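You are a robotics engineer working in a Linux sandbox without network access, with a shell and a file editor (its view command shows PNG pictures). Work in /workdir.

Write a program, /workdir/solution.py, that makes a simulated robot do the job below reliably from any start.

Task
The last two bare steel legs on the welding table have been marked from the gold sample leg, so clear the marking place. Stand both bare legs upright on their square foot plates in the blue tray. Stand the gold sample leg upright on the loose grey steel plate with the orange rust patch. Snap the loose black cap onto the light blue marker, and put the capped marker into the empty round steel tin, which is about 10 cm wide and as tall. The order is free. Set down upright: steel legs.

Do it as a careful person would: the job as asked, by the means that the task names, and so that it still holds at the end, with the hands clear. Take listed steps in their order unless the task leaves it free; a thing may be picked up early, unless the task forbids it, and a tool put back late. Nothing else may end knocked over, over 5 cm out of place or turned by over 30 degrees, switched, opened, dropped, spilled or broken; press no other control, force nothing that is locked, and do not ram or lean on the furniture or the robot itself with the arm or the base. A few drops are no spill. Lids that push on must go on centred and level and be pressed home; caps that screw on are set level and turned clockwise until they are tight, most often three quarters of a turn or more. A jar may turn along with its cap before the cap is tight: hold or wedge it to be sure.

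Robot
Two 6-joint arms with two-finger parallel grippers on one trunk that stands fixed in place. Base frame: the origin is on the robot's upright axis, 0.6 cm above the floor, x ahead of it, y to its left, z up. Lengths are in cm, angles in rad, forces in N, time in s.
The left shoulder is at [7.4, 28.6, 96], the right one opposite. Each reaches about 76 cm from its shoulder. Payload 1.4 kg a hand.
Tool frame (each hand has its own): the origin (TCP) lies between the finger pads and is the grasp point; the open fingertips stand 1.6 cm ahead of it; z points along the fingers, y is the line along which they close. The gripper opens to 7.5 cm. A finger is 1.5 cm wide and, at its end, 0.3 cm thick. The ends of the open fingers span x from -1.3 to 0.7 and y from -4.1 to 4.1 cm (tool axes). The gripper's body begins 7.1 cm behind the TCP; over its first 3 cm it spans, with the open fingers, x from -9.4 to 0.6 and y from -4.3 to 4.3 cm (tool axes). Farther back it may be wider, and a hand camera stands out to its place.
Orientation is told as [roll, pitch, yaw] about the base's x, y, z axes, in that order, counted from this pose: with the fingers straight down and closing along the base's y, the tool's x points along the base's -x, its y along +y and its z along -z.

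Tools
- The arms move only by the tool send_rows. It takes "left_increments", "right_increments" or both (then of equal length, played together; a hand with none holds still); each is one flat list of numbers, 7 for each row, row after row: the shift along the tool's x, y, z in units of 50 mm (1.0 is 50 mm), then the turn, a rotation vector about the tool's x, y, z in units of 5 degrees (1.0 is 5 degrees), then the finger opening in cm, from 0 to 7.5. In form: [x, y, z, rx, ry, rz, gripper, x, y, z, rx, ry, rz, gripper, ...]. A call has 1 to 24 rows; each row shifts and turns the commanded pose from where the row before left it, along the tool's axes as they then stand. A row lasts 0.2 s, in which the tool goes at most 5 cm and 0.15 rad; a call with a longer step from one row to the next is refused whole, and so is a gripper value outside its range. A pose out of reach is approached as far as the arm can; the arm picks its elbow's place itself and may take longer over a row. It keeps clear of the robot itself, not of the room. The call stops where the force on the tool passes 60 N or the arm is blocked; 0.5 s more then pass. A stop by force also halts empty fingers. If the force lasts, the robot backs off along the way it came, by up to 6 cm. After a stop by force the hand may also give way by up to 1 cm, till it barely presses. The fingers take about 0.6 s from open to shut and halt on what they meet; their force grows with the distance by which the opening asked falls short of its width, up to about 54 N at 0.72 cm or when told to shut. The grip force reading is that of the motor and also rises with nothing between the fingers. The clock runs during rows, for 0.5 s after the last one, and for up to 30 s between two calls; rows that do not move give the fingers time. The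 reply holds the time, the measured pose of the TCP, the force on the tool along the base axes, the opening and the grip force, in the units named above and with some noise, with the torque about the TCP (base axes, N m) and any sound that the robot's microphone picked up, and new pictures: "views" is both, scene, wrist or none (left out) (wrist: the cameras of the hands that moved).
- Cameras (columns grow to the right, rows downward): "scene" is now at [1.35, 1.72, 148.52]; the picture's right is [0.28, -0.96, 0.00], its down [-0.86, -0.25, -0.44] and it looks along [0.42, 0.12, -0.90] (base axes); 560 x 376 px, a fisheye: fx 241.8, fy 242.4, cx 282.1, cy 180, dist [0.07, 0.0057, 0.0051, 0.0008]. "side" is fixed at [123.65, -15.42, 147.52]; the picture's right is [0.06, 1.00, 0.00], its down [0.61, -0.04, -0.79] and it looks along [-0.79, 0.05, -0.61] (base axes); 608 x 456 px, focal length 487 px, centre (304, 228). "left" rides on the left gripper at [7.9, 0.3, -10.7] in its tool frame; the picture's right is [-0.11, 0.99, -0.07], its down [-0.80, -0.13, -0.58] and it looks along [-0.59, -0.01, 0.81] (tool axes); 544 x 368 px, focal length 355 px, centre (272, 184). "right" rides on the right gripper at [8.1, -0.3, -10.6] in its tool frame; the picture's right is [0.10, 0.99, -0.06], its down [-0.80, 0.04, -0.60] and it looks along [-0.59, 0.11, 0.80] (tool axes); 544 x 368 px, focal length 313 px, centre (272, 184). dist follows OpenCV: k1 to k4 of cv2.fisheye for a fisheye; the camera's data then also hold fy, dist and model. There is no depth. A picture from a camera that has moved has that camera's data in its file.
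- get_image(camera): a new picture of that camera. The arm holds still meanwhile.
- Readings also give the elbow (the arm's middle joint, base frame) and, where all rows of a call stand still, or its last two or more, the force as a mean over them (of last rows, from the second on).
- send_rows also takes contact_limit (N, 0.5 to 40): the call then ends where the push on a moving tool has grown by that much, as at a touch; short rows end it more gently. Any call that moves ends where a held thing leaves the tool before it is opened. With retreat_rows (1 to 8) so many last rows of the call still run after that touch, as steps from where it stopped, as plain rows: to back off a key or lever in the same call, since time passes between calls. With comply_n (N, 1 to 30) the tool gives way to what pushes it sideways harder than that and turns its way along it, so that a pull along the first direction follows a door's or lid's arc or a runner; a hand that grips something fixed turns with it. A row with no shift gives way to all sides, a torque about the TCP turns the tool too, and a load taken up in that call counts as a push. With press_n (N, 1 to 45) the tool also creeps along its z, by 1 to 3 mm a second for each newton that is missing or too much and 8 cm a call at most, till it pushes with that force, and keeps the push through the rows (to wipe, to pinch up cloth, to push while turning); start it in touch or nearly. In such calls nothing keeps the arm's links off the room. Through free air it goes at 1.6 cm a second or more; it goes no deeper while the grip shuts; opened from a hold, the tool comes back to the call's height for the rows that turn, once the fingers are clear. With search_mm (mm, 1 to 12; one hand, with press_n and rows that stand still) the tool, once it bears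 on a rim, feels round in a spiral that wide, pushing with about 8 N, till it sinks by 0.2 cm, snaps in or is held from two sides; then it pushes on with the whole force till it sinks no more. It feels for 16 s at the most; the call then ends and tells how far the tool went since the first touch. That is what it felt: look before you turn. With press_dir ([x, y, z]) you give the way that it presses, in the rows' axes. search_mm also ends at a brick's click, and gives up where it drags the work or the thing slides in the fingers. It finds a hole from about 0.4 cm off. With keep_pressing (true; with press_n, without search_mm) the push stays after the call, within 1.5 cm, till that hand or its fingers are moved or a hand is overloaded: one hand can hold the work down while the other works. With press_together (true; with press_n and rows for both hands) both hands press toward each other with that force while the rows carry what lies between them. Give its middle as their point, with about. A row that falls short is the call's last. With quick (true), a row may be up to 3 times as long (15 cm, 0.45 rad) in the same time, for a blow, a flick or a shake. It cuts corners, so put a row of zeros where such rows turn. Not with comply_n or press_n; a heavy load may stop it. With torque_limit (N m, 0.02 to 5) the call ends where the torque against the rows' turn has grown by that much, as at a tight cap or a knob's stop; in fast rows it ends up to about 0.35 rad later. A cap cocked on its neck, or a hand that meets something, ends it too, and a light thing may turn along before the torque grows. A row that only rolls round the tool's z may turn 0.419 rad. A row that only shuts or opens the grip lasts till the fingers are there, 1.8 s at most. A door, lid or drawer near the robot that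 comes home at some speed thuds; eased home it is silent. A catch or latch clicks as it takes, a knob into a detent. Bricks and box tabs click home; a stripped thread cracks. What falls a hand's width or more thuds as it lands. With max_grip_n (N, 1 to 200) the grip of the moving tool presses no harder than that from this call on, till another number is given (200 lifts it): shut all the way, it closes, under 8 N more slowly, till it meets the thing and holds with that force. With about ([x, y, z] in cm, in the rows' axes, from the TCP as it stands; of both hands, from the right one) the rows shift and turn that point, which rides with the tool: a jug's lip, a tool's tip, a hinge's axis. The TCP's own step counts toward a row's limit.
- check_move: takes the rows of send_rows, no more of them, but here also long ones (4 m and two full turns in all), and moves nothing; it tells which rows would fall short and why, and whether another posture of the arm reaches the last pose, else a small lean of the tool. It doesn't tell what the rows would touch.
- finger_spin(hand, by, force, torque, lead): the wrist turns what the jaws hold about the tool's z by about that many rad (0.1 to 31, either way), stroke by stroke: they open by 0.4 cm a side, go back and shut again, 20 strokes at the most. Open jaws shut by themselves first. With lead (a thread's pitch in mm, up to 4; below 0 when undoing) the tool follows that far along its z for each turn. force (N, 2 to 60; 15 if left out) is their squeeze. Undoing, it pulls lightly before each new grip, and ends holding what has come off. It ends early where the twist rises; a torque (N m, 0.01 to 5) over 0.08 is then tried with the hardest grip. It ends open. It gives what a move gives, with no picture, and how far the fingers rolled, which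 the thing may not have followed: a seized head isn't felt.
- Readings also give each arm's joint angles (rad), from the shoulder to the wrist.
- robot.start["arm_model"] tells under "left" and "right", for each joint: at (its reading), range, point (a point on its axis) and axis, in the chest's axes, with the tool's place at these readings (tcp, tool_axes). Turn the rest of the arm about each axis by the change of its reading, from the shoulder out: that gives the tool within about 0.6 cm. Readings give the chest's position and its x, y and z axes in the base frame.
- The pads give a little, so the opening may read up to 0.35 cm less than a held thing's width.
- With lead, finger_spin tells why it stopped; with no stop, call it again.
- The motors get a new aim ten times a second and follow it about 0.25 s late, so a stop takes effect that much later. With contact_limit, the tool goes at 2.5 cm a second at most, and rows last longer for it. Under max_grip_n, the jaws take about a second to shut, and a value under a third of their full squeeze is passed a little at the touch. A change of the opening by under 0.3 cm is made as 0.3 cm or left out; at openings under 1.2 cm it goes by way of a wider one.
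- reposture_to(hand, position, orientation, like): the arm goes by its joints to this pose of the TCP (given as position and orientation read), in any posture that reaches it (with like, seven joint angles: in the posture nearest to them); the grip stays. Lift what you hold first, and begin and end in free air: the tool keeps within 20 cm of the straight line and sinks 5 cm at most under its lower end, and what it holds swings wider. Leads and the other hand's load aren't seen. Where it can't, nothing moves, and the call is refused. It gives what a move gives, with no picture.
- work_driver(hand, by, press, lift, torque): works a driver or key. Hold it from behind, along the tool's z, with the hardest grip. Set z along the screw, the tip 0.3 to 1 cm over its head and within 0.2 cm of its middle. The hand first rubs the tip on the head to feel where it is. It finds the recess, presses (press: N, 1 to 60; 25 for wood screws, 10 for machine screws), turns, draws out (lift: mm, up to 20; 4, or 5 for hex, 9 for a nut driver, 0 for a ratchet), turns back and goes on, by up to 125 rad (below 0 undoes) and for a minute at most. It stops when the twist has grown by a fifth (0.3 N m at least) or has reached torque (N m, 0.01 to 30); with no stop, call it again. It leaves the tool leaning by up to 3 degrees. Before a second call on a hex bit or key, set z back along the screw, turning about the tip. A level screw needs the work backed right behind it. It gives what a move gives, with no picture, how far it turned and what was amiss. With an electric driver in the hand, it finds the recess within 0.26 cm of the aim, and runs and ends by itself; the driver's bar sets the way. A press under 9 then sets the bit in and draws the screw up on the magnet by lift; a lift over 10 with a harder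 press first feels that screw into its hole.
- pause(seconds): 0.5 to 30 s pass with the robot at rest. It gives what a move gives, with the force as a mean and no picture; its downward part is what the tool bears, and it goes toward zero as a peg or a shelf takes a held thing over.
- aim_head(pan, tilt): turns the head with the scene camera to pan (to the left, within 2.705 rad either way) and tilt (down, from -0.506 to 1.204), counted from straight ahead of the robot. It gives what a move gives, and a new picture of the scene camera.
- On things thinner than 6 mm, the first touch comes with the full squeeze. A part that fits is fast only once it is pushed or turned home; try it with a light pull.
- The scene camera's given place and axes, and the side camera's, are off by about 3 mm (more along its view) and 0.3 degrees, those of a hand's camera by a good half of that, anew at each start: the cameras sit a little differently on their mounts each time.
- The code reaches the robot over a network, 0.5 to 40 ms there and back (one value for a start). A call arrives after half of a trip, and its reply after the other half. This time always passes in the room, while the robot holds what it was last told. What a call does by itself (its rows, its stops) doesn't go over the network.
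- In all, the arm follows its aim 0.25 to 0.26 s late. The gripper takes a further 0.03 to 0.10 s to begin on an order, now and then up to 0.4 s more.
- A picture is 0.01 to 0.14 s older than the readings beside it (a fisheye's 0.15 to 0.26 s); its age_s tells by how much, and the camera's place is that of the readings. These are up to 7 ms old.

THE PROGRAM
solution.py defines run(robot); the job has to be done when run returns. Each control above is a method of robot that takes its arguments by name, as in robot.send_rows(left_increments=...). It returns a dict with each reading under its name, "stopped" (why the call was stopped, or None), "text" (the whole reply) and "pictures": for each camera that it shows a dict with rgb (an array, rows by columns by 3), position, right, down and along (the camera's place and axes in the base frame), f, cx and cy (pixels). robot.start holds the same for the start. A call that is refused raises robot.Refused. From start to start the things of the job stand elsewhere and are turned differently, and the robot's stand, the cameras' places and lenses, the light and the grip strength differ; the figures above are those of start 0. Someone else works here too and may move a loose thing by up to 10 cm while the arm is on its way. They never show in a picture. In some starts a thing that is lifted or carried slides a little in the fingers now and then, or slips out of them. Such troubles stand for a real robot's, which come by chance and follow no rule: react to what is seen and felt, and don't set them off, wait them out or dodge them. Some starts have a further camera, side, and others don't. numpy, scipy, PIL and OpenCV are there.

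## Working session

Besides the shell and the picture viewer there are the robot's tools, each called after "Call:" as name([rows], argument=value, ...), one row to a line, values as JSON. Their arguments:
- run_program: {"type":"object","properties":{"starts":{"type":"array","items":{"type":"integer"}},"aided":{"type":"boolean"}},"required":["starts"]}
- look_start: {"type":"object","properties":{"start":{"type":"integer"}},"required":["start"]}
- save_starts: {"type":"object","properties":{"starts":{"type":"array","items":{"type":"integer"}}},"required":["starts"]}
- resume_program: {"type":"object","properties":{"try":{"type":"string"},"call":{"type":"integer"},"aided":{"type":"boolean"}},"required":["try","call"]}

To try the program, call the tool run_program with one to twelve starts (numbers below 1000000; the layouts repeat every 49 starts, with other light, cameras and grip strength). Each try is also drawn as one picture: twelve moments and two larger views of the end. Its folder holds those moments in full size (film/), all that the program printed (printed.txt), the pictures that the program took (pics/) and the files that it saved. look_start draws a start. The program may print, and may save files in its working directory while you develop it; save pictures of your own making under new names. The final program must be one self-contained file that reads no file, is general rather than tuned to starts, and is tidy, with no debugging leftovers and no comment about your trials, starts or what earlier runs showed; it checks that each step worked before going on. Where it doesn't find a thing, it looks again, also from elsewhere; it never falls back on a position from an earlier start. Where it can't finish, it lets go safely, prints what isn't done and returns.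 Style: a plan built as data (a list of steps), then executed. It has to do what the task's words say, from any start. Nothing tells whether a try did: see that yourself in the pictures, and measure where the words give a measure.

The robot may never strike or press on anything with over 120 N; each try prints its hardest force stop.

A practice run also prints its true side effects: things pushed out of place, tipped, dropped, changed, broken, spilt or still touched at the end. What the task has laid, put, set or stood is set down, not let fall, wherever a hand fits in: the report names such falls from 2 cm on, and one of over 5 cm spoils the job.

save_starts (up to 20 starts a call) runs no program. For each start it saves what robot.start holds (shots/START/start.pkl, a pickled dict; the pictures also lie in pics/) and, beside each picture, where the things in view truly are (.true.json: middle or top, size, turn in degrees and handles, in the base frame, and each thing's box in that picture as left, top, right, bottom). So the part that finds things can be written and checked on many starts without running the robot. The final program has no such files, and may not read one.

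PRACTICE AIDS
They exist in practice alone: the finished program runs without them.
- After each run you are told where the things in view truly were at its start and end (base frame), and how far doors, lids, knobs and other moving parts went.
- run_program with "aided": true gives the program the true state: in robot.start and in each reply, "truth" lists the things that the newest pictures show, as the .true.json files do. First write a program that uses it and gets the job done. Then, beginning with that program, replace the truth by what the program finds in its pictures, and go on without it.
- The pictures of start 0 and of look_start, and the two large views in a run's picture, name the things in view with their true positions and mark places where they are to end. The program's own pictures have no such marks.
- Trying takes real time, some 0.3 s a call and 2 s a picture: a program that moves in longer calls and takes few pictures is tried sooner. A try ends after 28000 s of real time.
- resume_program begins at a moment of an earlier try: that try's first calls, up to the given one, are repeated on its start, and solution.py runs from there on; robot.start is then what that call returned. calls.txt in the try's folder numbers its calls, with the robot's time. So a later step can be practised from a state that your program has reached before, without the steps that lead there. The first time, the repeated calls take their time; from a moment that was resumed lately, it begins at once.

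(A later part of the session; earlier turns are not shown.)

Call:
run_program(starts=[0,2,3,4,5,8,10,11,12,13,14,19], aided=true)

```text
start 0: the program ran to its end; ended at 4479 s after 1954 calls; force stops 0; side effects: leg is still touched; picture: runs/017_start0/film.png
truly, at the start (base frame, cm): fresh steel leg middle [57.6, -26.6, 80.3], turned 63.0 degrees; blue steel tray top [60.6, 0.9, 71.7], turned 171.0 degrees; marked steel leg middle [56.8, 22.5, 80.3], turned 179.0 degrees; gold sample leg middle [75.5, -34.0, 80.3], turned -34.0 degrees; rusty plate middle [36.8, -28.0, 71.7], turned 10.0 degrees; marker middle [45.9, -15.1, 72.1], turned -89.0 degrees; quench tin middle [28.2, 14.0, 76.4], turned 45.0 degrees; marker cap middle [37.6, -6.5, 72.1], turned -86.0 degrees; blue steel tray middle [60.6, 0.9, 73.4], turned 171.0 degrees
truly, at the end (base frame, cm): fresh steel leg middle [67.3, -0.5, 80.7], turned -15.0 degrees; blue steel tray top [60.6, 5.2, 71.7], turned 158.0 degrees; marked steel leg middle [36.6, -7.7, 123.5], turned 145.0 degrees; gold sample leg middle [37.5, -27.8, 80.8], turned 9.0 degrees; rusty plate middle [37.9, -27.9, 71.7], turned 10.0 degrees; marker middle [34.8, -6.7, 72.2], turned -150.0 degrees; quench tin middle [28.2, 14.0, 76.4], turned 45.0 degrees
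truly, parts that move: drill switch turns from 0 (shut) to 90 (open) degrees: 0 at the start, 0 to 0 on the way, 0 at the end; drill chuck turns from 0 (shut) to 360 (open) degrees: 0 at the start, 0 to 0 on the way, 0 at the end; drill feed lever turns from 0 (shut) to 150 (open) degrees: -0 at the start, -0 to -0 on the way, -0 at the end; torch trigger slides from 0 (shut) to 5 (open) mm: -0 at the start, -0 to -0 on the way, -0 at the end
[1380] put the capped marker into the tin: the marker has no cap on
[1380] put the capped marker into the tin: the marker has no cap on
[1380] put the capped marker into the tin: the marker has no cap on
[1496] stand the first bare leg in the tray: the first bare leg is nowhere to be seen
[1584] stand the first bare leg in the tray: the first bare leg is nowhere to be seen
[1668] stand the first bare leg in the tray: the first bare leg is nowhere to be seen
[1762] stand the first bare leg in the tray: the first bare leg is nowhere to be seen
[1905] stand the first bare leg in the tray: the first bare leg didn't come down where it should
[1909] stand the second bare leg in the tray: the first bare leg caught on something
[1912] stand the second bare leg in the tray: the first bare leg caught on something
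[1915] stand the second bare leg in the tray: the first bare leg caught on something
[1918] stand the second bare leg in the tray: the first bare leg caught on something
[1921] stand the second bare leg in the tray: the first bare leg caught on something
[1924] snap the cap onto the marker: the first bare leg caught on something
[1927] snap the cap onto the marker: the first bare leg caught on something
[1930] snap the cap onto the marker: the first bare leg caught on something
[1933] snap the cap onto the marker: the first bare leg caught on something
[1936] snap the cap onto the marker: the first bare leg caught on something
[1936] put the capped marker into the tin: the marker has no cap on
[1936] put the capped marker into the tin: the marker has no cap on
[1936] put the capped marker into the tin: the marker has no cap on
[1936] put the capped marker into the tin: the marker has no cap on
[1936] put the capped marker into the tin: the marker has no cap on
[1939] stand the gold leg on the rusty plate: the first bare leg caught on something
[1942] stand the gold leg on the rusty plate: the first bare leg caught on something
[1945] stand the gold leg on the rusty plate: the first bare leg caught on something
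[1948] stand the gold leg on the rusty plate: the first bare leg caught on something
[1951] stand the gold leg on the rusty plate: the first bare leg caught on something
[1951] stand the gold leg on the rusty plate: there is no place for the first bare leg
[1954] Not done: stand the first bare leg in the tray; stand the second bare leg in the tray; snap the cap onto the marker; put the capped marker into the tin; stand the gold leg on the rusty plate

start 2: the program ran to its end; ended at 3484 s after 1830 calls; force stops 0; side effects: none; picture: runs/017_start2/film.png
truly, at the start (base frame, cm): fresh steel leg middle [51.8, -31.6, 81.0], turned -105.0 degrees; blue steel tray top [67.6, -3.3, 72.4], turned -90.0 degrees; marked steel leg middle [52.3, 37.5, 81.0], turned 53.0 degrees; gold sample leg middle [70.4, -25.3, 81.0], turned 2.0 degrees; rusty plate middle [30.1, -22.2, 72.4], turned 60.0 degrees; marker middle [38.5, -6.2, 72.8], turned -105.0 degrees; quench tin middle [27.0, 13.7, 77.1], turned 128.0 degrees; marker cap middle [32.5, 0.3, 72.8], turned -94.0 degrees; tape scrap middle [41.1, -64.5, 72.3], its own corners [[39.5, -63.1, 72.2], [40.4, -66.5, 72.6], [42.7, -65.8, 72.6], [41.8, -62.4, 72.2]], 100% lying open
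truly, at the end (base frame, cm): fresh steel leg middle [64.6, -9.8, 81.4], turned -16.0 degrees; blue steel tray top [67.6, -3.3, 72.4], turned -90.0 degrees; marked steel leg middle [65.3, 2.1, 81.4], turned 0.0 degrees; gold sample leg middle [30.7, -22.1, 81.5], turned 58.0 degrees; rusty plate middle [30.5, -22.2, 72.4], turned 59.0 degrees; marker middle [52.6, -29.5, 72.8], turned -160.0 degrees; quench tin middle [25.4, 10.3, 77.1], turned 128.0 degrees
truly, parts that move: torch trigger slides from 0 (shut) to 5 (open) mm: -0 at the start, -0 to -0 on the way, -0 at the end; drill switch turns from 0 (shut) to 90 (open) degrees: 0 at the start, 0 to 0 on the way, 0 at the end; drill chuck turns from 0 (shut) to 360 (open) degrees: 0 at the start, 0 to 0 on the way, 0 at the end
o the marker: the cap didn't snap on
[439] snap the cap onto the marker: the cap didn't snap on
[504] snap the cap onto the marker: the cap didn't snap on
[504] put the capped marker into the tin: the marker has no cap on
[504] put the capped marker into the tin: the marker has no cap on
[504] put the capped marker into the tin: the marker has no cap on
[504] put the capped marker into the tin: the marker has no cap on
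[504] put the capped marker into the tin: the marker has no cap on
[655] snap the cap onto the marker: the cap didn't snap on
[750] snap the cap onto the marker: the cap didn't snap on
[813] snap the cap onto the marker: the cap didn't snap on
[893] snap the cap onto the marker: there is no way to handle the cap
[974] snap the cap onto the marker: the cap didn't snap on
[974] put the capped marker into the tin: the marker has no cap on
[974] put the capped marker into the tin: the marker has no cap on
[974] put the capped marker into the tin: the marker has no cap on
[974] put the capped marker into the tin: the marker has no cap on
[974] put the capped marker into the tin: the marker has no cap on
[1048] snap the cap onto the marker: the cap didn't snap on
[1111] snap the cap onto the marker: the cap didn't snap on
[1153] snap the cap onto the marker: the fingers missed the marker
[1243] snap the cap onto the marker: the cap didn't snap on
[1300] snap the cap onto the marker: the cap didn't snap on
[1300] put the capped marker into the tin: the marker has no cap on
[1300] put the capped marker into the tin: the marker has no cap on
[1300] put the capped marker into the tin: the marker has no cap on
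[1300] put the capped marker into the tin: the marker has no cap on
[1300] put the capped marker into the tin: the marker has no cap on
[1431] snap the cap onto the marker: the cap didn't snap on
[1523] snap the cap onto the marker: the cap didn't snap on
[1616] snap the cap onto the marker: the cap didn't snap on
[1714] snap the cap onto the marker: the cap didn't snap on
[1810] snap the cap onto the marker: the cap didn't snap on
[1810] put the capped marker into the tin: the marker has no cap on
[1810] put the capped marker into the tin: the marker has no cap on
[1810] put the capped marker into the tin: the marker has no cap on
[1810] put the capped marker into the tin: the marker has no cap on
[1810] put the capped marker into the tin: the marker has no cap on
[1830] Not done: snap the cap onto the marker; put the capped marker into the tin

start 3: the program ran to its end; ended at 3148 s after 1706 calls; force stops 0; side effects: none; picture: runs/017_start3/film.png
truly, at the start (base frame, cm): fresh steel leg middle [62.1, -25.8, 81.8], turned 20.0 degrees; blue steel tray top [73.6, -1.8, 73.2], turned 118.0 degrees; marked steel leg middle [54.4, 34.8, 81.8], turned 76.0 degrees; gold sample leg middle [74.1, -32.1, 81.8], turned -108.0 degrees; rusty plate middle [36.1, -17.0, 73.2], turned -42.0 degrees; marker middle [43.4, 0.0, 73.6], turned -75.0 degrees; quench tin middle [27.0, 15.8, 77.9], turned -28.0 degrees; marker cap middle [35.7, 5.5, 73.6], turned -91.0 degrees; tape scrap middle [47.1, -58.8, 73.1], its own corners [[45.4, -57.5, 72.9], [46.5, -60.9, 73.4], [48.8, -60.1, 73.4], [47.7, -56.7, 72.9]], 100% lying open
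truly, at the end (base frame, cm): fresh steel leg middle [73.6, -8.4, 82.2], turned 28.0 degrees; blue steel tray top [73.6, -1.8, 73.2], turned 118.0 degrees; marked steel leg middle [67.9, 2.4, 82.2], turned 28.0 degrees; gold sample leg middle [36.2, -16.7, 82.3], turned -132.0 degrees; rusty plate middle [36.1, -17.0, 73.2], turned -42.0 degrees; marker middle [53.5, 41.4, 73.6], turned -7.0 degrees; quench tin middle [27.0, 15.8, 77.9], turned -28.0 degrees
truly, parts that move: torch trigger slides from 0 (shut) to 5 (open) mm: -0 at the start, -0 to -0 on the way, -0 at the end; drill switch turns from 0 (shut) to 90 (open) degrees: 0 at the start, 0 to 0 on the way, 0 at the end
e cap onto the marker: there is no way to handle the cap
[498] snap the cap onto the marker: the cap didn't snap on
[498] put the capped marker into the tin: the marker has no cap on
[498] put the capped marker into the tin: the marker has no cap on
[498] put the capped marker into the tin: the marker has no cap on
[498] put the capped marker into the tin: the marker has no cap on
[498] put the capped marker into the tin: the marker has no cap on
[640] snap the cap onto the marker: the cap didn't snap on
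[704] snap the cap onto the marker: the cap didn't snap on
[804] snap the cap onto the marker: the cap didn't snap on
[901] snap the cap onto the marker: the cap didn't snap on
[1002] snap the cap onto the marker: the cap didn't snap on
[1002] put the capped marker into the tin: the marker has no cap on
[1002] put the capped marker into the tin: the marker has no cap on
[1002] put the capped marker into the tin: the marker has no cap on
[1002] put the capped marker into the tin: the marker has no cap on
[1002] put the capped marker into the tin: the marker has no cap on
[1121] snap the cap onto the marker: the cap didn't snap on
[1192] snap the cap onto the marker: the cap didn't snap on
[1246] snap the cap onto the marker: there is no way to handle the cap
[1284] snap the cap onto the marker: there is no way to handle the cap
[1325] snap the cap onto the marker: there is no way to handle the cap
[1325] put the capped marker into the tin: the marker has no cap on
[1325] put the capped marker into the tin: the marker has no cap on
[1325] put the capped marker into the tin: the marker has no cap on
[1325] put the capped marker into the tin: the marker has no cap on
[1325] put the capped marker into the tin: the marker has no cap on
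[1382] snap the cap onto the marker: there is no way to handle the cap
[1403] snap the cap onto the marker: the fingers missed the marker
[1503] snap the cap onto the marker: the cap didn't snap on
[1607] snap the cap onto the marker: the cap didn't snap on
[1683] snap the cap onto the marker: the cap didn't snap on
[1683] put the capped marker into the tin: the marker has no cap on
[1683] put the capped marker into the tin: the marker has no cap on
[1683] put the capped marker into the tin: the marker has no cap on
[1683] put the capped marker into the tin: the marker has no cap on
[1683] put the capped marker into the tin: the marker has no cap on
[1706] Not done: snap the cap onto the marker; put the capped marker into the tin

start 4: the program ran to its end; ended at 3938 s after 2184 calls; force stops 0; side effects: none; picture: runs/017_start4/film.png
truly, at the start (base frame, cm): fresh steel leg middle [57.0, -33.6, 81.9], turned -83.0 degrees; blue steel tray top [69.7, 3.8, 73.2], turned 93.0 degrees; marked steel leg middle [39.8, 33.7, 81.9], turned 111.0 degrees; gold sample leg middle [70.4, -31.7, 81.9], turned -53.0 degrees; rusty plate middle [40.1, -21.9, 73.2], turned -157.0 degrees; marker middle [43.0, -11.2, 73.6], turned -95.0 degrees; quench tin middle [24.9, 20.4, 78.0], turned -111.0 degrees; marker cap middle [33.6, -1.0, 73.7], turned -85.0 degrees; tape scrap middle [51.6, -63.8, 73.2], its own corners [[49.7, -62.7, 73.0], [51.2, -65.9, 73.5], [53.4, -64.9, 73.5], [51.9, -61.7, 73.0]], 100% lying open
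truly, at the end (base frame, cm): fresh steel leg middle [67.4, -2.2, 82.3], turned -87.0 degrees; blue steel tray top [69.7, 3.8, 73.2], turned 93.0 degrees; marked steel leg middle [66.0, 8.9, 82.3], turned -177.0 degrees; gold sample leg middle [39.7, -21.6, 82.4], turned -67.0 degrees; rusty plate middle [40.1, -21.9, 73.2], turned -157.0 degrees; marker middle [46.9, -10.6, 73.6], turned 53.0 degrees; quench tin middle [24.9, 20.4, 78.0], turned -111.0 degrees
truly, parts that move: drill switch turns from 0 (shut) to 90 (open) degrees: 0 at the start, 0 to 0 on the way, 0 at the end; drill chuck turns from 0 (shut) to 360 (open) degrees: 0 at the start, 0 to 0 on the way, 0 at the end; drill feed lever turns from 0 (shut) to 150 (open) degrees: -0 at the start, -0 to -0 on the way, -0 at the end; torch trigger slides from 0 (shut) to 5 (open) mm: -0 at the start, -0 to -0 on the way, -0 at the end
the cap onto the marker: the cap didn't snap on
[529] snap the cap onto the marker: the cap didn't snap on
[633] snap the cap onto the marker: the cap didn't snap on
[633] put the capped marker into the tin: the marker has no cap on
[633] put the capped marker into the tin: the marker has no cap on
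[633] put the capped marker into the tin: the marker has no cap on
[633] put the capped marker into the tin: the marker has no cap on
[633] put the capped marker into the tin: the marker has no cap on
[786] snap the cap onto the marker: the cap didn't snap on
[887] snap the cap onto the marker: the cap didn't snap on
[988] snap the cap onto the marker: the cap didn't snap on
[1094] snap the cap onto the marker: the cap didn't snap on
[1199] snap the cap onto the marker: the cap didn't snap on
[1199] put the capped marker into the tin: the marker has no cap on
[1199] put the capped marker into the tin: the marker has no cap on
[1199] put the capped marker into the tin: the marker has no cap on
[1199] put the capped marker into the tin: the marker has no cap on
[1199] put the capped marker into the tin: the marker has no cap on
[1278] snap the cap onto the marker: the cap didn't snap on
[1384] snap the cap onto the marker: the cap didn't snap on
[1455] snap the cap onto the marker: the cap didn't snap on
[1565] snap the cap onto the marker: the cap didn't snap on
[1673] snap the cap onto the marker: the cap didn't snap on
[1673] put the capped marker into the tin: the marker has no cap on
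[1673] put the capped marker into the tin: the marker has no cap on
[1673] put the capped marker into the tin: the marker has no cap on
[1673] put the capped marker into the tin: the marker has no cap on
[1673] put the capped marker into the tin: the marker has no cap on
[1796] snap the cap onto the marker: the cap didn't snap on
[1905] snap the cap onto the marker: the cap didn't snap on
[1978] snap the cap onto the marker: the cap didn't snap on
[2054] snap the cap onto the marker: the cap didn't snap on
[2164] snap the cap onto the marker: the cap didn't snap on
[2164] put the capped marker into the tin: the marker has no cap on
[2164] put the capped marker into the tin: the marker has no cap on
[2164] put the capped marker into the tin: the marker has no cap on
[2164] put the capped marker into the tin: the marker has no cap on
[2164] put the capped marker into the tin: the marker has no cap on
[2184] Not done: snap the cap onto the marker; put the capped marker into the tin

start 5: the program ran to its end; ended at 4227 s after 2046 calls; force stops 0; side effects: none; picture: runs/017_start5/film.png
truly, at the start (base frame, cm): fresh steel leg middle [43.3, -22.3, 81.5], turned -168.0 degrees; blue steel tray top [71.9, -0.1, 72.9], turned 170.0 degrees; marked steel leg middle [59.6, 29.7, 81.5], turned -57.0 degrees; gold sample leg middle [79.4, -26.9, 81.5], turned -11.0 degrees; rusty plate middle [27.6, -23.6, 72.9], turned 12.0 degrees; marker middle [45.2, -7.7, 73.3], turned -107.0 degrees; quench tin middle [35.6, 12.7, 77.6], turned 74.0 degrees; marker cap middle [36.5, 1.7, 73.4], turned -91.0 degrees; tape scrap middle [48.0, -62.5, 72.8], its own corners [[46.3, -61.2, 72.7], [47.4, -64.6, 73.1], [49.7, -63.8, 73.1], [48.6, -60.5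, 72.7]], 100% lying open
truly, at the end (base frame, cm): fresh steel leg middle [77.9, -3.9, 81.9], turned -9.0 degrees; blue steel tray top [71.9, -0.1, 72.9], turned 170.0 degrees; marked steel leg middle [66.5, 3.8, 81.9], turned -100.0 degrees; gold sample leg middle [29.5, -25.5, 82.0], turned 94.0 degrees; rusty plate middle [28.7, -25.7, 72.9], turned 5.0 degrees; marker middle [49.8, -23.9, 73.4], turned 23.0 degrees; quench tin middle [35.6, 12.7, 77.6], turned 74.0 degrees
truly, parts that move: torch trigger slides from 0 (shut) to 5 (open) mm: -0 at the start, -0 to -0 on the way, -0 at the end; drill switch turns from 0 (shut) to 90 (open) degrees: 0 at the start, 0 to 0 on the way, 0 at the end; drill chuck turns from 0 (shut) to 360 (open) degrees: 0 at the start, 0 to 0 on the way, 0 at the end
opped: stopped in row 4 (right hand): the arm was blocked; the commanded pose is now the measured one
[1065] snap the cap onto the marker: the right arm was stopped: stopped in row 5 (right hand): the arm was blocked; the commanded pose is now the measured one
[1065] put the capped marker into the tin: the marker has no cap on
[1065] put the capped marker into the tin: the marker has no cap on
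[1065] put the capped marker into the tin: the marker has no cap on
[1065] put the capped marker into the tin: the marker has no cap on
[1065] put the capped marker into the tin: the marker has no cap on
[1188] snap the cap onto the marker: the cap didn't snap on
[1258] snap the cap onto the marker: there is no way to handle the cap
[1324] snap the cap onto the marker: the marker has moved
[1394] snap the cap onto the marker: the right arm was stopped: stopped in row 5 (right hand): the arm was blocked; the commanded pose is now the measured one
[1459] snap the cap onto the marker: the right arm was stopped: stopped in row 5 (right hand): the arm was blocked; the commanded pose is now the measured one
[1459] put the capped marker into the tin: the marker has no cap on
[1459] put the capped marker into the tin: the marker has no cap on
[1459] put the capped marker into the tin: the marker has no cap on
[1459] put the capped marker into the tin: the marker has no cap on
[1459] put the capped marker into the tin: the marker has no cap on
[1512] snap the cap onto the marker: the marker has moved
[1582] snap the cap onto the marker: the marker has moved
[1659] snap the cap onto the marker: the cap didn't snap on
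[1750] snap the cap onto the marker: the marker has moved
[1786] snap the cap onto the marker: the marker has moved
[1786] put the capped marker into the tin: the marker has no cap on
[1786] put the capped marker into the tin: the marker has no cap on
[1786] put the capped marker into the tin: the marker has no cap on
[1786] put the capped marker into the tin: the marker has no cap on
[1786] put the capped marker into the tin: the marker has no cap on
[1841] stand the gold leg on the rusty plate: the rusty plate is nowhere to be seen
[1895] stand the gold leg on the rusty plate: the rusty plate isn't seen in its place
[1959] stand the gold leg on the rusty plate: the rusty plate is nowhere to be seen
[1996] stand the gold leg on the rusty plate: the rusty plate is nowhere to be seen
[2046] Not done: snap the cap onto the marker; put the capped marker into the tin

start 8: the program ran to its end; ended at 3564 s after 1901 calls; force stops 0; side effects: none; picture: runs/017_start8/film.png
truly, at the start (base frame, cm): fresh steel leg middle [59.4, -20.6, 80.2], turned -16.0 degrees; blue steel tray top [73.2, -0.7, 71.6], turned 173.0 degrees; marked steel leg middle [55.0, 36.6, 80.2], turned 118.0 degrees; gold sample leg middle [74.2, -25.8, 80.2], turned 27.0 degrees; rusty plate middle [27.9, -19.9, 71.6], turned 83.0 degrees; marker middle [42.5, -6.4, 72.0], turned -69.0 degrees; quench tin middle [37.3, 22.0, 76.3], turned 142.0 degrees; marker cap middle [36.0, 0.0, 72.0], turned -88.0 degrees; tape scrap middle [51.2, -63.5, 71.5], its own corners [[49.5, -62.3, 71.4], [50.8, -65.5, 71.8], [53.0, -64.6, 71.8], [51.7, -61.4, 71.4]], 100% lying open
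truly, at the end (base frame, cm): fresh steel leg middle [79.4, -1.3, 80.6], turned -20.0 degrees; blue steel tray top [73.2, -0.7, 71.6], turned 173.0 degrees; marked steel leg middle [67.3, 3.0, 80.6], turned 69.0 degrees; gold sample leg middle [28.3, -17.8, 80.7], turned 83.0 degrees; rusty plate middle [27.9, -19.9, 71.6], turned 83.0 degrees; marker middle [56.2, 32.3, 72.0], turned 169.0 degrees; quench tin middle [37.3, 22.0, 76.3], turned 142.0 degrees
truly, parts that move: drill switch turns from 0 (shut) to 90 (open) degrees: 0 at the start, 0 to 0 on the way, 0 at the end; torch trigger slides from 0 (shut) to 5 (open) mm: -0 at the start, -0 to -0 on the way, -0 at the end; drill chuck turns from 0 (shut) to 360 (open) degrees: 0 at the start, 0 to 0 on the way, 0 at the end; drill feed lever turns from 0 (shut) to 150 (open) degrees: -0 at the start, -0 to -0 on the way, -0 at the end; drill quill slides from 0 (shut) to 53 (open) mm: -0 at the start, -0 to -0 on the way, -0 at the end
't snap on
[537] snap the cap onto the marker: the cap didn't snap on
[537] put the capped marker into the tin: the marker has no cap on
[537] put the capped marker into the tin: the marker has no cap on
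[537] put the capped marker into the tin: the marker has no cap on
[537] put the capped marker into the tin: the marker has no cap on
[537] put the capped marker into the tin: the marker has no cap on
[657] snap the cap onto the marker: the cap didn't snap on
[759] snap the cap onto the marker: the cap didn't snap on
[860] snap the cap onto the marker: the cap didn't snap on
[921] snap the cap onto the marker: the cap didn't snap on
[1026] snap the cap onto the marker: the cap didn't snap on
[1026] put the capped marker into the tin: the marker has no cap on
[1026] put the capped marker into the tin: the marker has no cap on
[1026] put the capped marker into the tin: the marker has no cap on
[1026] put the capped marker into the tin: the marker has no cap on
[1026] put the capped marker into the tin: the marker has no cap on
[1109] snap the cap onto the marker: the cap didn't snap on
[1215] snap the cap onto the marker: the cap didn't snap on
[1314] snap the cap onto the marker: the cap didn't snap on
[1384] snap the cap onto the marker: the left arm was stopped: stopped in row 4 (left hand): the arm was blocked; the commanded pose is now the measured one
[1474] snap the cap onto the marker: the cap didn't snap on
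[1474] put the capped marker into the tin: the marker has no cap on
[1474] put the capped marker into the tin: the marker has no cap on
[1474] put the capped marker into the tin: the marker has no cap on
[1474] put the capped marker into the tin: the marker has no cap on
[1474] put the capped marker into the tin: the marker has no cap on
[1553] snap the cap onto the marker: the cap didn't snap on
[1651] snap the cap onto the marker: the cap didn't snap on
[1724] snap the cap onto the marker: the cap didn't snap on
[1816] snap the cap onto the marker: the cap didn't snap on
[1879] snap the cap onto the marker: the cap didn't snap on
[1879] put the capped marker into the tin: the marker has no cap on
[1879] put the capped marker into the tin: the marker has no cap on
[1879] put the capped marker into the tin: the marker has no cap on
[1879] put the capped marker into the tin: the marker has no cap on
[1879] put the capped marker into the tin: the marker has no cap on
[1901] Not done: snap the cap onto the marker; put the capped marker into the tin

start 10: the program ran to its end; ended at 1820 s after 795 calls; force stops 0; side effects: marker on the floor; picture: runs/017_start10/film.png
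truly, at the start (base frame, cm): fresh steel leg middle [55.6, -28.4, 80.2], turned -167.0 degrees; blue steel tray top [69.1, 2.2, 71.5], turned -174.0 degrees; marked steel leg middle [51.7, 38.1, 80.2], turned 50.0 degrees; gold sample leg middle [72.2, -19.0, 80.2], turned 174.0 degrees; rusty plate middle [28.3, -22.5, 71.5], turned -52.0 degrees; marker middle [46.5, -4.6, 71.9], turned -94.0 degrees; quench tin middle [39.0, 25.9, 76.3], turned -2.0 degrees; marker cap middle [38.0, 2.9, 72.0], turned -88.0 degrees; tape scrap middle [53.2, -60.6, 71.4], its own corners [[51.4, -59.4, 71.3], [52.7, -62.7, 71.7], [55.0, -61.8, 71.7], [53.6, -58.5, 71.3]], 100% lying open
truly, at the end (base frame, cm): fresh steel leg middle [74.7, 5.6, 80.6], turned 6.0 degrees; blue steel tray top [69.1, 2.2, 71.5], turned -174.0 degrees; marked steel leg middle [63.0, 4.4, 80.6], turned 7.0 degrees; gold sample leg middle [28.2, -22.7, 80.7], turned 129.0 degrees; rusty plate middle [28.3, -22.5, 71.5], turned -52.0 degrees; quench tin middle [39.0, 25.9, 76.3], turned -2.0 degrees
truly, parts that move: torch trigger slides from 0 (shut) to 5 (open) mm: -0 at the start, -0 to -0 on the way, -0 at the end; drill switch turns from 0 (shut) to 90 (open) degrees: 0 at the start, 0 to 0 on the way, 0 at the end
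pped marker into the tin: the marker has no cap on
[515] put the capped marker into the tin: the marker has no cap on
[515] put the capped marker into the tin: the marker has no cap on
[515] put the capped marker into the tin: the marker has no cap on
[515] put the capped marker into the tin: the marker has no cap on
[665] snap the cap onto the marker: there is no way to handle the marker
[671] snap the cap onto the marker: there is no way to handle the marker
[677] snap the cap onto the marker: there is no way to handle the marker
[686] snap the cap onto the marker: there is no way to handle the marker
[693] snap the cap onto the marker: there is no way to handle the marker
[693] put the capped marker into the tin: the marker has no cap on
[693] put the capped marker into the tin: the marker has no cap on
[693] put the capped marker into the tin: the marker has no cap on
[693] put the capped marker into the tin: the marker has no cap on
[693] put the capped marker into the tin: the marker has no cap on
[715] snap the cap onto the marker: there is no way to handle the marker
[721] snap the cap onto the marker: there is no way to handle the marker
[727] snap the cap onto the marker: there is no way to handle the marker
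[733] snap the cap onto the marker: there is no way to handle the marker
[739] snap the cap onto the marker: there is no way to handle the marker
[739] put the capped marker into the tin: the marker has no cap on
[739] put the capped marker into the tin: the marker has no cap on
[739] put the capped marker into the tin: the marker has no cap on
[739] put the capped marker into the tin: the marker has no cap on
[739] put the capped marker into the tin: the marker has no cap on
[761] snap the cap onto the marker: there is no way to handle the marker
[767] snap the cap onto the marker: there is no way to handle the marker
[773] snap the cap onto the marker: there is no way to handle the marker
[779] snap the cap onto the marker: there is no way to handle the marker
[785] snap the cap onto the marker: there is no way to handle the marker
[785] put the capped marker into the tin: the marker has no cap on
[785] put the capped marker into the tin: the marker has no cap on
[785] put the capped marker into the tin: the marker has no cap on
[785] put the capped marker into the tin: the marker has no cap on
[785] put the capped marker into the tin: the marker has no cap on
[795] Not done: snap the cap onto the marker; put the capped marker into the tin

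start 11: the program ran to its end; ended at 3907 s after 2112 calls; force stops 0; side effects: none; picture: runs/017_start11/film.png
truly, at the start (base frame, cm): fresh steel leg middle [27.2, -58.4, 80.8], turned -125.0 degrees; blue steel tray top [55.1, -50.1, 72.2], turned -136.0 degrees; marked steel leg middle [74.3, -20.7, 80.8], turned -32.0 degrees; gold sample leg middle [34.9, -83.4, 80.8], turned -127.0 degrees; rusty plate middle [14.0, -49.8, 72.2], turned 47.0 degrees; marker middle [26.2, -37.4, 72.6], turned -132.0 degrees; quench tin middle [37.6, -11.1, 76.9], turned 14.0 degrees; marker cap middle [29.3, -24.1, 72.6], turned -142.0 degrees
truly, at the end (base frame, cm): fresh steel leg middle [50.8, -54.3, 81.2], turned -45.0 degrees; blue steel tray top [55.1, -50.1, 72.2], turned -136.0 degrees; marked steel leg middle [62.1, -48.1, 81.2], turned -46.0 degrees; gold sample leg middle [13.9, -49.6, 81.3], turned 137.0 degrees; rusty plate middle [14.0, -49.8, 72.2], turned 47.0 degrees; marker middle [32.3, -38.9, 72.6], turned -166.0 degrees; quench tin middle [37.6, -11.1, 76.9], turned 14.0 degrees; tape scrap middle [-13.0, -73.8, 72.1], its own corners [[-13.1, -71.6, 71.9], [-15.0, -74.6, 72.4], [-12.9, -75.9, 72.4], [-11.1, -72.9, 71.9]], 100% lying open; slotted angle iron middle [-0.8, -86.8, 73.2], turned -108.0 degrees
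truly, parts that move: drill chuck turns from 0 (shut) to 360 (open) degrees: 0 at the start, 0 to 0 on the way, 0 at the end; welder switch turns from 0 (shut) to 90 (open) degrees: 0 at the start, 0 to 0 on the way, 0 at the end
the cap onto the marker: the cap didn't snap on
[466] snap the cap onto the marker: the cap didn't snap on
[563] snap the cap onto the marker: the cap didn't snap on
[563] put the capped marker into the tin: the marker has no cap on
[563] put the capped marker into the tin: the marker has no cap on
[563] put the capped marker into the tin: the marker has no cap on
[563] put the capped marker into the tin: the marker has no cap on
[563] put the capped marker into the tin: the marker has no cap on
[743] snap the cap onto the marker: the cap didn't snap on
[843] snap the cap onto the marker: the cap didn't snap on
[941] snap the cap onto the marker: the cap didn't snap on
[1036] snap the cap onto the marker: the cap didn't snap on
[1133] snap the cap onto the marker: the cap didn't snap on
[1133] put the capped marker into the tin: the marker has no cap on
[1133] put the capped marker into the tin: the marker has no cap on
[1133] put the capped marker into the tin: the marker has no cap on
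[1133] put the capped marker into the tin: the marker has no cap on
[1133] put the capped marker into the tin: the marker has no cap on
[1235] snap the cap onto the marker: the cap didn't snap on
[1331] snap the cap onto the marker: the cap didn't snap on
[1425] snap the cap onto the marker: the cap didn't snap on
[1525] snap the cap onto the marker: the cap didn't snap on
[1627] snap the cap onto the marker: the cap didn't snap on
[1627] put the capped marker into the tin: the marker has no cap on
[1627] put the capped marker into the tin: the marker has no cap on
[1627] put the capped marker into the tin: the marker has no cap on
[1627] put the capped marker into the tin: the marker has no cap on
[1627] put the capped marker into the tin: the marker has no cap on
[1736] snap the cap onto the marker: the cap didn't snap on
[1837] snap the cap onto the marker: the cap didn't snap on
[1908] snap the cap onto the marker: the cap didn't snap on
[1982] snap the cap onto the marker: the cap didn't snap on
[2090] snap the cap onto the marker: the cap didn't snap on
[2090] put the capped marker into the tin: the marker has no cap on
[2090] put the capped marker into the tin: the marker has no cap on
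[2090] put the capped marker into the tin: the marker has no cap on
[2090] put the capped marker into the tin: the marker has no cap on
[2090] put the capped marker into the tin: the marker has no cap on
[2112] Not done: snap the cap onto the marker; put the capped marker into the tin

start 12: the program ran to its end; ended at 4477 s after 1817 calls; force stops 0; side effects: leg is still touched; picture: runs/017_start12/film.png
truly, at the start (base frame, cm): fresh steel leg middle [50.9, -10.7, 80.8], turned 4.0 degrees; blue steel tray top [69.6, 16.7, 72.1], turned -164.0 degrees; marked steel leg middle [49.7, 55.5, 80.8], turned 54.0 degrees; gold sample leg middle [75.1, -8.5, 80.8], turned -25.0 degrees; rusty plate middle [30.6, -8.3, 72.1], turned 53.0 degrees; marker middle [41.5, 4.1, 72.5], turned -68.0 degrees; quench tin middle [38.4, 25.0, 76.9], turned -121.0 degrees; marker cap middle [34.1, 12.0, 72.6], turned -85.0 degrees; tape scrap middle [52.3, -50.7, 72.0], its own corners [[50.4, -49.6, 71.9], [51.9, -52.8, 72.3], [54.1, -51.8, 72.3], [52.6, -48.6, 71.9]], 100% lying open
truly, at the end (base frame, cm): fresh steel leg middle [63.9, 14.5, 81.2], turned 23.0 degrees; blue steel tray top [70.5, 14.3, 72.1], turned -156.0 degrees; marked steel leg middle [61.3, 27.4, 107.8], turned 76.0 degrees; gold sample leg middle [30.7, -8.1, 81.3], turned -37.0 degrees; rusty plate middle [30.6, -8.3, 72.1], turned 53.0 degrees; marker middle [52.2, 30.3, 72.6], turned 175.0 degrees; quench tin middle [38.4, 25.0, 76.9], turned -121.0 degrees; blue steel tray middle [70.5, 14.3, 73.9], turned -156.0 degrees
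truly, parts that move: torch trigger slides from 0 (shut) to 5 (open) mm: -0 at the start, -0 to -0 on the way, -0 at the end; drill switch turns from 0 (shut) to 90 (open) degrees: 0 at the start, 0 to 0 on the way, 0 at the end; drill chuck turns from 0 (shut) to 360 (open) degrees: 0 at the start, 0 to 0 on the way, 0 at the end; drill feed lever turns from 0 (shut) to 150 (open) degrees: -0 at the start, -0 to -0 on the way, -0 at the end; drill quill slides from 0 (shut) to 53 (open) mm: -0 at the start, -0 to -0 on the way, -0 at the end
er: the cap is nowhere to be seen
[1713] snap the cap onto the marker: there is no way to handle the cap
[1730] snap the cap onto the marker: there is no way to handle the cap
[1736] snap the cap onto the marker: there is no way to handle the cap
[1736] put the capped marker into the tin: the marker has no cap on
[1736] put the capped marker into the tin: the marker has no cap on
[1736] put the capped marker into the tin: the marker has no cap on
[1736] put the capped marker into the tin: the marker has no cap on
[1736] put the capped marker into the tin: the marker has no cap on
[1783] stand the second bare leg in the tray: the second bare leg didn't come down where it should
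[1787] stand the second bare leg in the tray: the second bare leg caught on something
[1790] stand the second bare leg in the tray: the second bare leg caught on something
[1793] stand the second bare leg in the tray: the second bare leg caught on something
[1796] stand the second bare leg in the tray: the second bare leg caught on something
[1799] snap the cap onto the marker: the second bare leg caught on something
[1802] snap the cap onto the marker: the second bare leg caught on something
[1805] snap the cap onto the marker: the second bare leg caught on something
[1808] snap the cap onto the marker: the second bare leg caught on something
[1812] snap the cap onto the marker: the left arm was stopped: stopped in row 11 (left hand): the arm was blocked; the commanded pose is now the measured one
[1812] put the capped marker into the tin: the marker has no cap on
[1812] put the capped marker into the tin: the marker has no cap on
[1812] put the capped marker into the tin: the marker has no cap on
[1812] put the capped marker into the tin: the marker has no cap on
[1812] put the capped marker into the tin: the marker has no cap on
[1812] stand the gold leg on the rusty plate: there is no free way for the left arm
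[1812] stand the gold leg on the rusty plate: there is no free way for the left arm
[1812] stand the gold leg on the rusty plate: there is no free way for the left arm
[1812] stand the gold leg on the rusty plate: there is no free way for the left arm
[1812] stand the gold leg on the rusty plate: there is no free way for the left arm
[1812] stand the gold leg on the rusty plate: there is no free way for the left arm
[1817] Not done: stand the second bare leg in the tray; snap the cap onto the marker; put the capped marker into the tin; stand the gold leg on the rusty plate

start 13: the program ran to its end; ended at 5258 s after 2383 calls; force stops 0; side effects: marker on the floor; picture: runs/017_start13/film.png
truly, at the start (base frame, cm): fresh steel leg middle [55.8, -27.7, 81.7], turned -138.0 degrees; blue steel tray top [66.8, 10.5, 73.1], turned -171.0 degrees; marked steel leg middle [51.1, 38.3, 81.7], turned 139.0 degrees; gold sample leg middle [73.4, -11.9, 81.7], turned 11.0 degrees; rusty plate middle [22.6, -21.4, 73.1], turned -175.0 degrees; marker middle [41.3, -2.7, 73.5], turned -92.0 degrees; quench tin middle [40.3, 11.6, 77.8], turned 159.0 degrees; marker cap middle [31.5, 6.4, 73.5], turned -87.0 degrees; tape scrap middle [47.8, -56.8, 73.0], its own corners [[46.0, -55.6, 72.9], [47.4, -58.9, 73.3], [49.6, -58.0, 73.3], [48.2, -54.7, 72.9]], 100% lying open
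truly, at the end (base frame, cm): fresh steel leg middle [73.4, 8.8, 82.1], turned 10.0 degrees; blue steel tray top [66.8, 10.5, 73.1], turned -171.0 degrees; marked steel leg middle [60.4, 9.4, 82.1], turned -170.0 degrees; gold sample leg middle [22.8, -21.4, 82.2], turned -175.0 degrees; rusty plate middle [22.6, -21.4, 73.1], turned -175.0 degrees; marker middle [44.7, -61.7, 1.5], turned 7.0 degrees; quench tin middle [40.3, 11.6, 77.8], turned 159.0 degrees
truly, parts that move: torch trigger slides from 0 (shut) to 5 (open) mm: -0 at the start, -0 to -0 on the way, -0 at the end; drill switch turns from 0 (shut) to 90 (open) degrees: 0 at the start, 0 to 0 on the way, 0 at the end; drill chuck turns from 0 (shut) to 360 (open) degrees: 0 at the start, 0 to 0 on the way, 0 at the end; drill feed lever turns from 0 (shut) to 150 (open) degrees: -0 at the start, -0 to -0 on the way, -0 at the end
cap onto the marker: the cap didn't snap on
[1148] snap the cap onto the marker: the cap didn't snap on
[1254] snap the cap onto the marker: the cap didn't snap on
[1360] snap the cap onto the marker: the cap didn't snap on
[1466] snap the cap onto the marker: the cap didn't snap on
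[1466] put the capped marker into the tin: the marker has no cap on
[1466] put the capped marker into the tin: the marker has no cap on
[1466] put the capped marker into the tin: the marker has no cap on
[1466] put the capped marker into the tin: the marker has no cap on
[1466] put the capped marker into the tin: the marker has no cap on
[1506] stand the second bare leg in the tray: the second bare leg isn't seen in its place
[1522] stand the second bare leg in the tray: the second bare leg isn't seen in its place
[1538] stand the second bare leg in the tray: the second bare leg isn't seen in its place
[1554] stand the second bare leg in the tray: the second bare leg isn't seen in its place
[1570] stand the second bare leg in the tray: the second bare leg isn't seen in its place
[1657] snap the cap onto the marker: the cap didn't snap on
[1765] snap the cap onto the marker: the cap didn't snap on
[1873] snap the cap onto the marker: the cap didn't snap on
[1985] snap the cap onto the marker: the cap didn't snap on
[2006] snap the cap onto the marker: there is no way to handle the marker
[2006] put the capped marker into the tin: the marker has no cap on
[2006] put the capped marker into the tin: the marker has no cap on
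[2006] put the capped marker into the tin: the marker has no cap on
[2006] put the capped marker into the tin: the marker has no cap on
[2006] put the capped marker into the tin: the marker has no cap on
[2146] snap the cap onto the marker: the marker is nowhere to be seen
[2205] snap the cap onto the marker: the marker is nowhere to be seen
[2259] snap the cap onto the marker: the marker is nowhere to be seen
[2318] snap the cap onto the marker: the marker is nowhere to be seen
[2376] snap the cap onto the marker: the marker is nowhere to be seen
[2376] put the capped marker into the tin: the marker has no cap on
[2376] put the capped marker into the tin: the marker has no cap on
[2376] put the capped marker into the tin: the marker has no cap on
[2376] put the capped marker into the tin: the marker has no cap on
[2376] put the capped marker into the tin: the marker has no cap on
[2383] Not done: snap the cap onto the marker; put the capped marker into the tin

start 14: the program ran to its end; ended at 1281 s after 540 calls; force stops 0; side effects: none; picture: runs/017_start14/film.png
truly, at the start (base frame, cm): fresh steel leg middle [50.3, -22.7, 81.6], turned -97.0 degrees; blue steel tray top [69.1, 4.8, 73.0], turned 155.0 degrees; marked steel leg middle [45.3, 29.8, 81.6], turned 123.0 degrees; gold sample leg middle [60.3, -40.3, 81.6], turned -167.0 degrees; rusty plate middle [21.6, -19.9, 73.0], turned 11.0 degrees; marker middle [40.6, -11.0, 73.4], turned -98.0 degrees; quench tin middle [43.5, 9.9, 77.7], turned -109.0 degrees; marker cap middle [32.8, -0.2, 73.4], turned -97.0 degrees; tape scrap middle [37.9, -65.3, 72.9], its own corners [[36.4, -63.8, 72.8], [37.1, -67.3, 73.2], [39.5, -66.7, 73.2], [38.7, -63.3, 72.8]], 100% lying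 open
truly, at the end (base frame, cm): fresh steel leg middle [73.6, -0.7, 82.0], turned -25.0 degrees; blue steel tray top [69.1, 4.8, 73.0], turned 155.0 degrees; marked steel leg middle [65.1, 10.1, 82.0], turned 154.0 degrees; gold sample leg middle [21.3, -19.9, 82.1], turned -169.0 degrees; rusty plate middle [21.6, -19.9, 73.0], turned 11.0 degrees; marker middle [48.7, 1.4, 73.4], turned 143.0 degrees; quench tin middle [43.5, 9.9, 77.7], turned -109.0 degrees
truly, parts that move: torch trigger slides from 0 (shut) to 5 (open) mm: -0 at the start, -0 to -0 on the way, -0 at the end; drill switch turns from 0 (shut) to 90 (open) degrees: 0 at the start, 0 to 0 on the way, 0 at the end; drill chuck turns from 0 (shut) to 360 (open) degrees: 0 at the start, 0 to 0 on the way, 0 at the end; drill quill slides from 0 (shut) to 53 (open) mm: -0 at the start, -0 to -0 on the way, -0 at the end
pped marker into the tin: the marker has no cap on
[318] put the capped marker into the tin: the marker has no cap on
[318] put the capped marker into the tin: the marker has no cap on
[318] put the capped marker into the tin: the marker has no cap on
[318] put the capped marker into the tin: the marker has no cap on
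[395] snap the cap onto the marker: there is no way to handle the marker
[401] snap the cap onto the marker: there is no way to handle the marker
[407] snap the cap onto the marker: there is no way to handle the marker
[413] snap the cap onto the marker: there is no way to handle the marker
[419] snap the cap onto the marker: there is no way to handle the marker
[419] put the capped marker into the tin: the marker has no cap on
[419] put the capped marker into the tin: the marker has no cap on
[419] put the capped marker into the tin: the marker has no cap on
[419] put the capped marker into the tin: the marker has no cap on
[419] put the capped marker into the tin: the marker has no cap on
[451] snap the cap onto the marker: there is no way to handle the marker
[457] snap the cap onto the marker: there is no way to handle the marker
[463] snap the cap onto the marker: there is no way to handle the marker
[469] snap the cap onto the marker: there is no way to handle the marker
[475] snap the cap onto the marker: there is no way to handle the marker
[475] put the capped marker into the tin: the marker has no cap on
[475] put the capped marker into the tin: the marker has no cap on
[475] put the capped marker into the tin: the marker has no cap on
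[475] put the capped marker into the tin: the marker has no cap on
[475] put the capped marker into the tin: the marker has no cap on
[507] snap the cap onto the marker: there is no way to handle the marker
[513] snap the cap onto the marker: there is no way to handle the marker
[519] snap the cap onto the marker: there is no way to handle the marker
[525] snap the cap onto the marker: there is no way to handle the marker
[531] snap the cap onto the marker: there is no way to handle the marker
[531] put the capped marker into the tin: the marker has no cap on
[531] put the capped marker into the tin: the marker has no cap on
[531] put the capped marker into the tin: the marker has no cap on
[531] put the capped marker into the tin: the marker has no cap on
[531] put the capped marker into the tin: the marker has no cap on
[540] Not done: snap the cap onto the marker; put the capped marker into the tin

start 19: the program ran to its end; ended at 3380 s after 1760 calls; force stops 0; side effects: quench tin was pushed out of place; picture: runs/017_start19/film.png
truly, at the start (base frame, cm): fresh steel leg middle [56.7, -23.6, 80.3], turned 68.0 degrees; blue steel tray top [65.2, 1.8, 71.6], turned -86.0 degrees; marked steel leg middle [58.5, 40.3, 80.3], turned -43.0 degrees; gold sample leg middle [77.3, -21.9, 80.3], turned 11.0 degrees; rusty plate middle [28.4, -21.6, 71.6], turned 1.0 degrees; marker middle [44.1, -4.5, 72.0], turned -104.0 degrees; quench tin middle [34.2, 10.8, 76.4], turned -27.0 degrees; marker cap middle [37.1, 1.9, 72.1], turned -93.0 degrees; tape scrap middle [46.4, -62.7, 71.6], its own corners [[44.8, -61.3, 71.4], [45.8, -64.7, 71.9], [48.1, -64.1, 71.9], [47.1, -60.7, 71.4]], 100% lying open
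truly, at the end (base frame, cm): fresh steel leg middle [62.2, -4.8, 80.7], turned 94.0 degrees; blue steel tray top [65.2, 1.8, 71.6], turned -86.0 degrees; marked steel leg middle [61.8, 7.9, 80.7], turned -86.0 degrees; gold sample leg middle [28.2, -21.4, 80.8], turned 90.0 degrees; rusty plate middle [28.4, -21.6, 71.6], turned 1.0 degrees; marker middle [40.9, -1.3, 72.1], turned -164.0 degrees; quench tin middle [43.8, 17.4, 76.4], turned 5.0 degrees
truly, parts that move: torch trigger slides from 0 (shut) to 5 (open) mm: -0 at the start, -0 to -0 on the way, -0 at the end; drill switch turns from 0 (shut) to 90 (open) degrees: 0 at the start, 0 to 0 on the way, 0 at the end; drill chuck turns from 0 (shut) to 360 (open) degrees: 0 at the start, 0 to 0 on the way, 0 at the end
didn't snap on
[514] snap the cap onto the marker: the cap didn't snap on
[582] snap the cap onto the marker: the cap didn't snap on
[582] put the capped marker into the tin: the marker has no cap on
[582] put the capped marker into the tin: the marker has no cap on
[582] put the capped marker into the tin: the marker has no cap on
[582] put the capped marker into the tin: the marker has no cap on
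[582] put the capped marker into the tin: the marker has no cap on
[731] snap the cap onto the marker: there is no way to handle the cap
[816] snap the cap onto the marker: the cap didn't snap on
[878] snap the cap onto the marker: there is no way to handle the cap
[921] snap the cap onto the marker: there is no way to handle the cap
[943] snap the cap onto the marker: the fingers missed the marker
[943] put the capped marker into the tin: the marker has no cap on
[943] put the capped marker into the tin: the marker has no cap on
[943] put the capped marker into the tin: the marker has no cap on
[943] put the capped marker into the tin: the marker has no cap on
[943] put the capped marker into the tin: the marker has no cap on
[1083] snap the cap onto the marker: the cap didn't snap on
[1153] snap the cap onto the marker: the cap didn't snap on
[1222] snap the cap onto the marker: the cap didn't snap on
[1291] snap the cap onto the marker: the cap didn't snap on
[1361] snap the cap onto the marker: the cap didn't snap on
[1361] put the capped marker into the tin: the marker has no cap on
[1361] put the capped marker into the tin: the marker has no cap on
[1361] put the capped marker into the tin: the marker has no cap on
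[1361] put the capped marker into the tin: the marker has no cap on
[1361] put the capped marker into the tin: the marker has no cap on
[1461] snap the cap onto the marker: the cap didn't snap on
[1530] snap the cap onto the marker: the cap didn't snap on
[1599] snap the cap onto the marker: the cap didn't snap on
[1668] snap the cap onto the marker: the cap didn't snap on
[1738] snap the cap onto the marker: the cap didn't snap on
[1738] put the capped marker into the tin: the marker has no cap on
[1738] put the capped marker into the tin: the marker has no cap on
[1738] put the capped marker into the tin: the marker has no cap on
[1738] put the capped marker into the tin: the marker has no cap on
[1738] put the capped marker into the tin: the marker has no cap on
[1760] Not done: snap the cap onto the marker; put the capped marker into the tin
```

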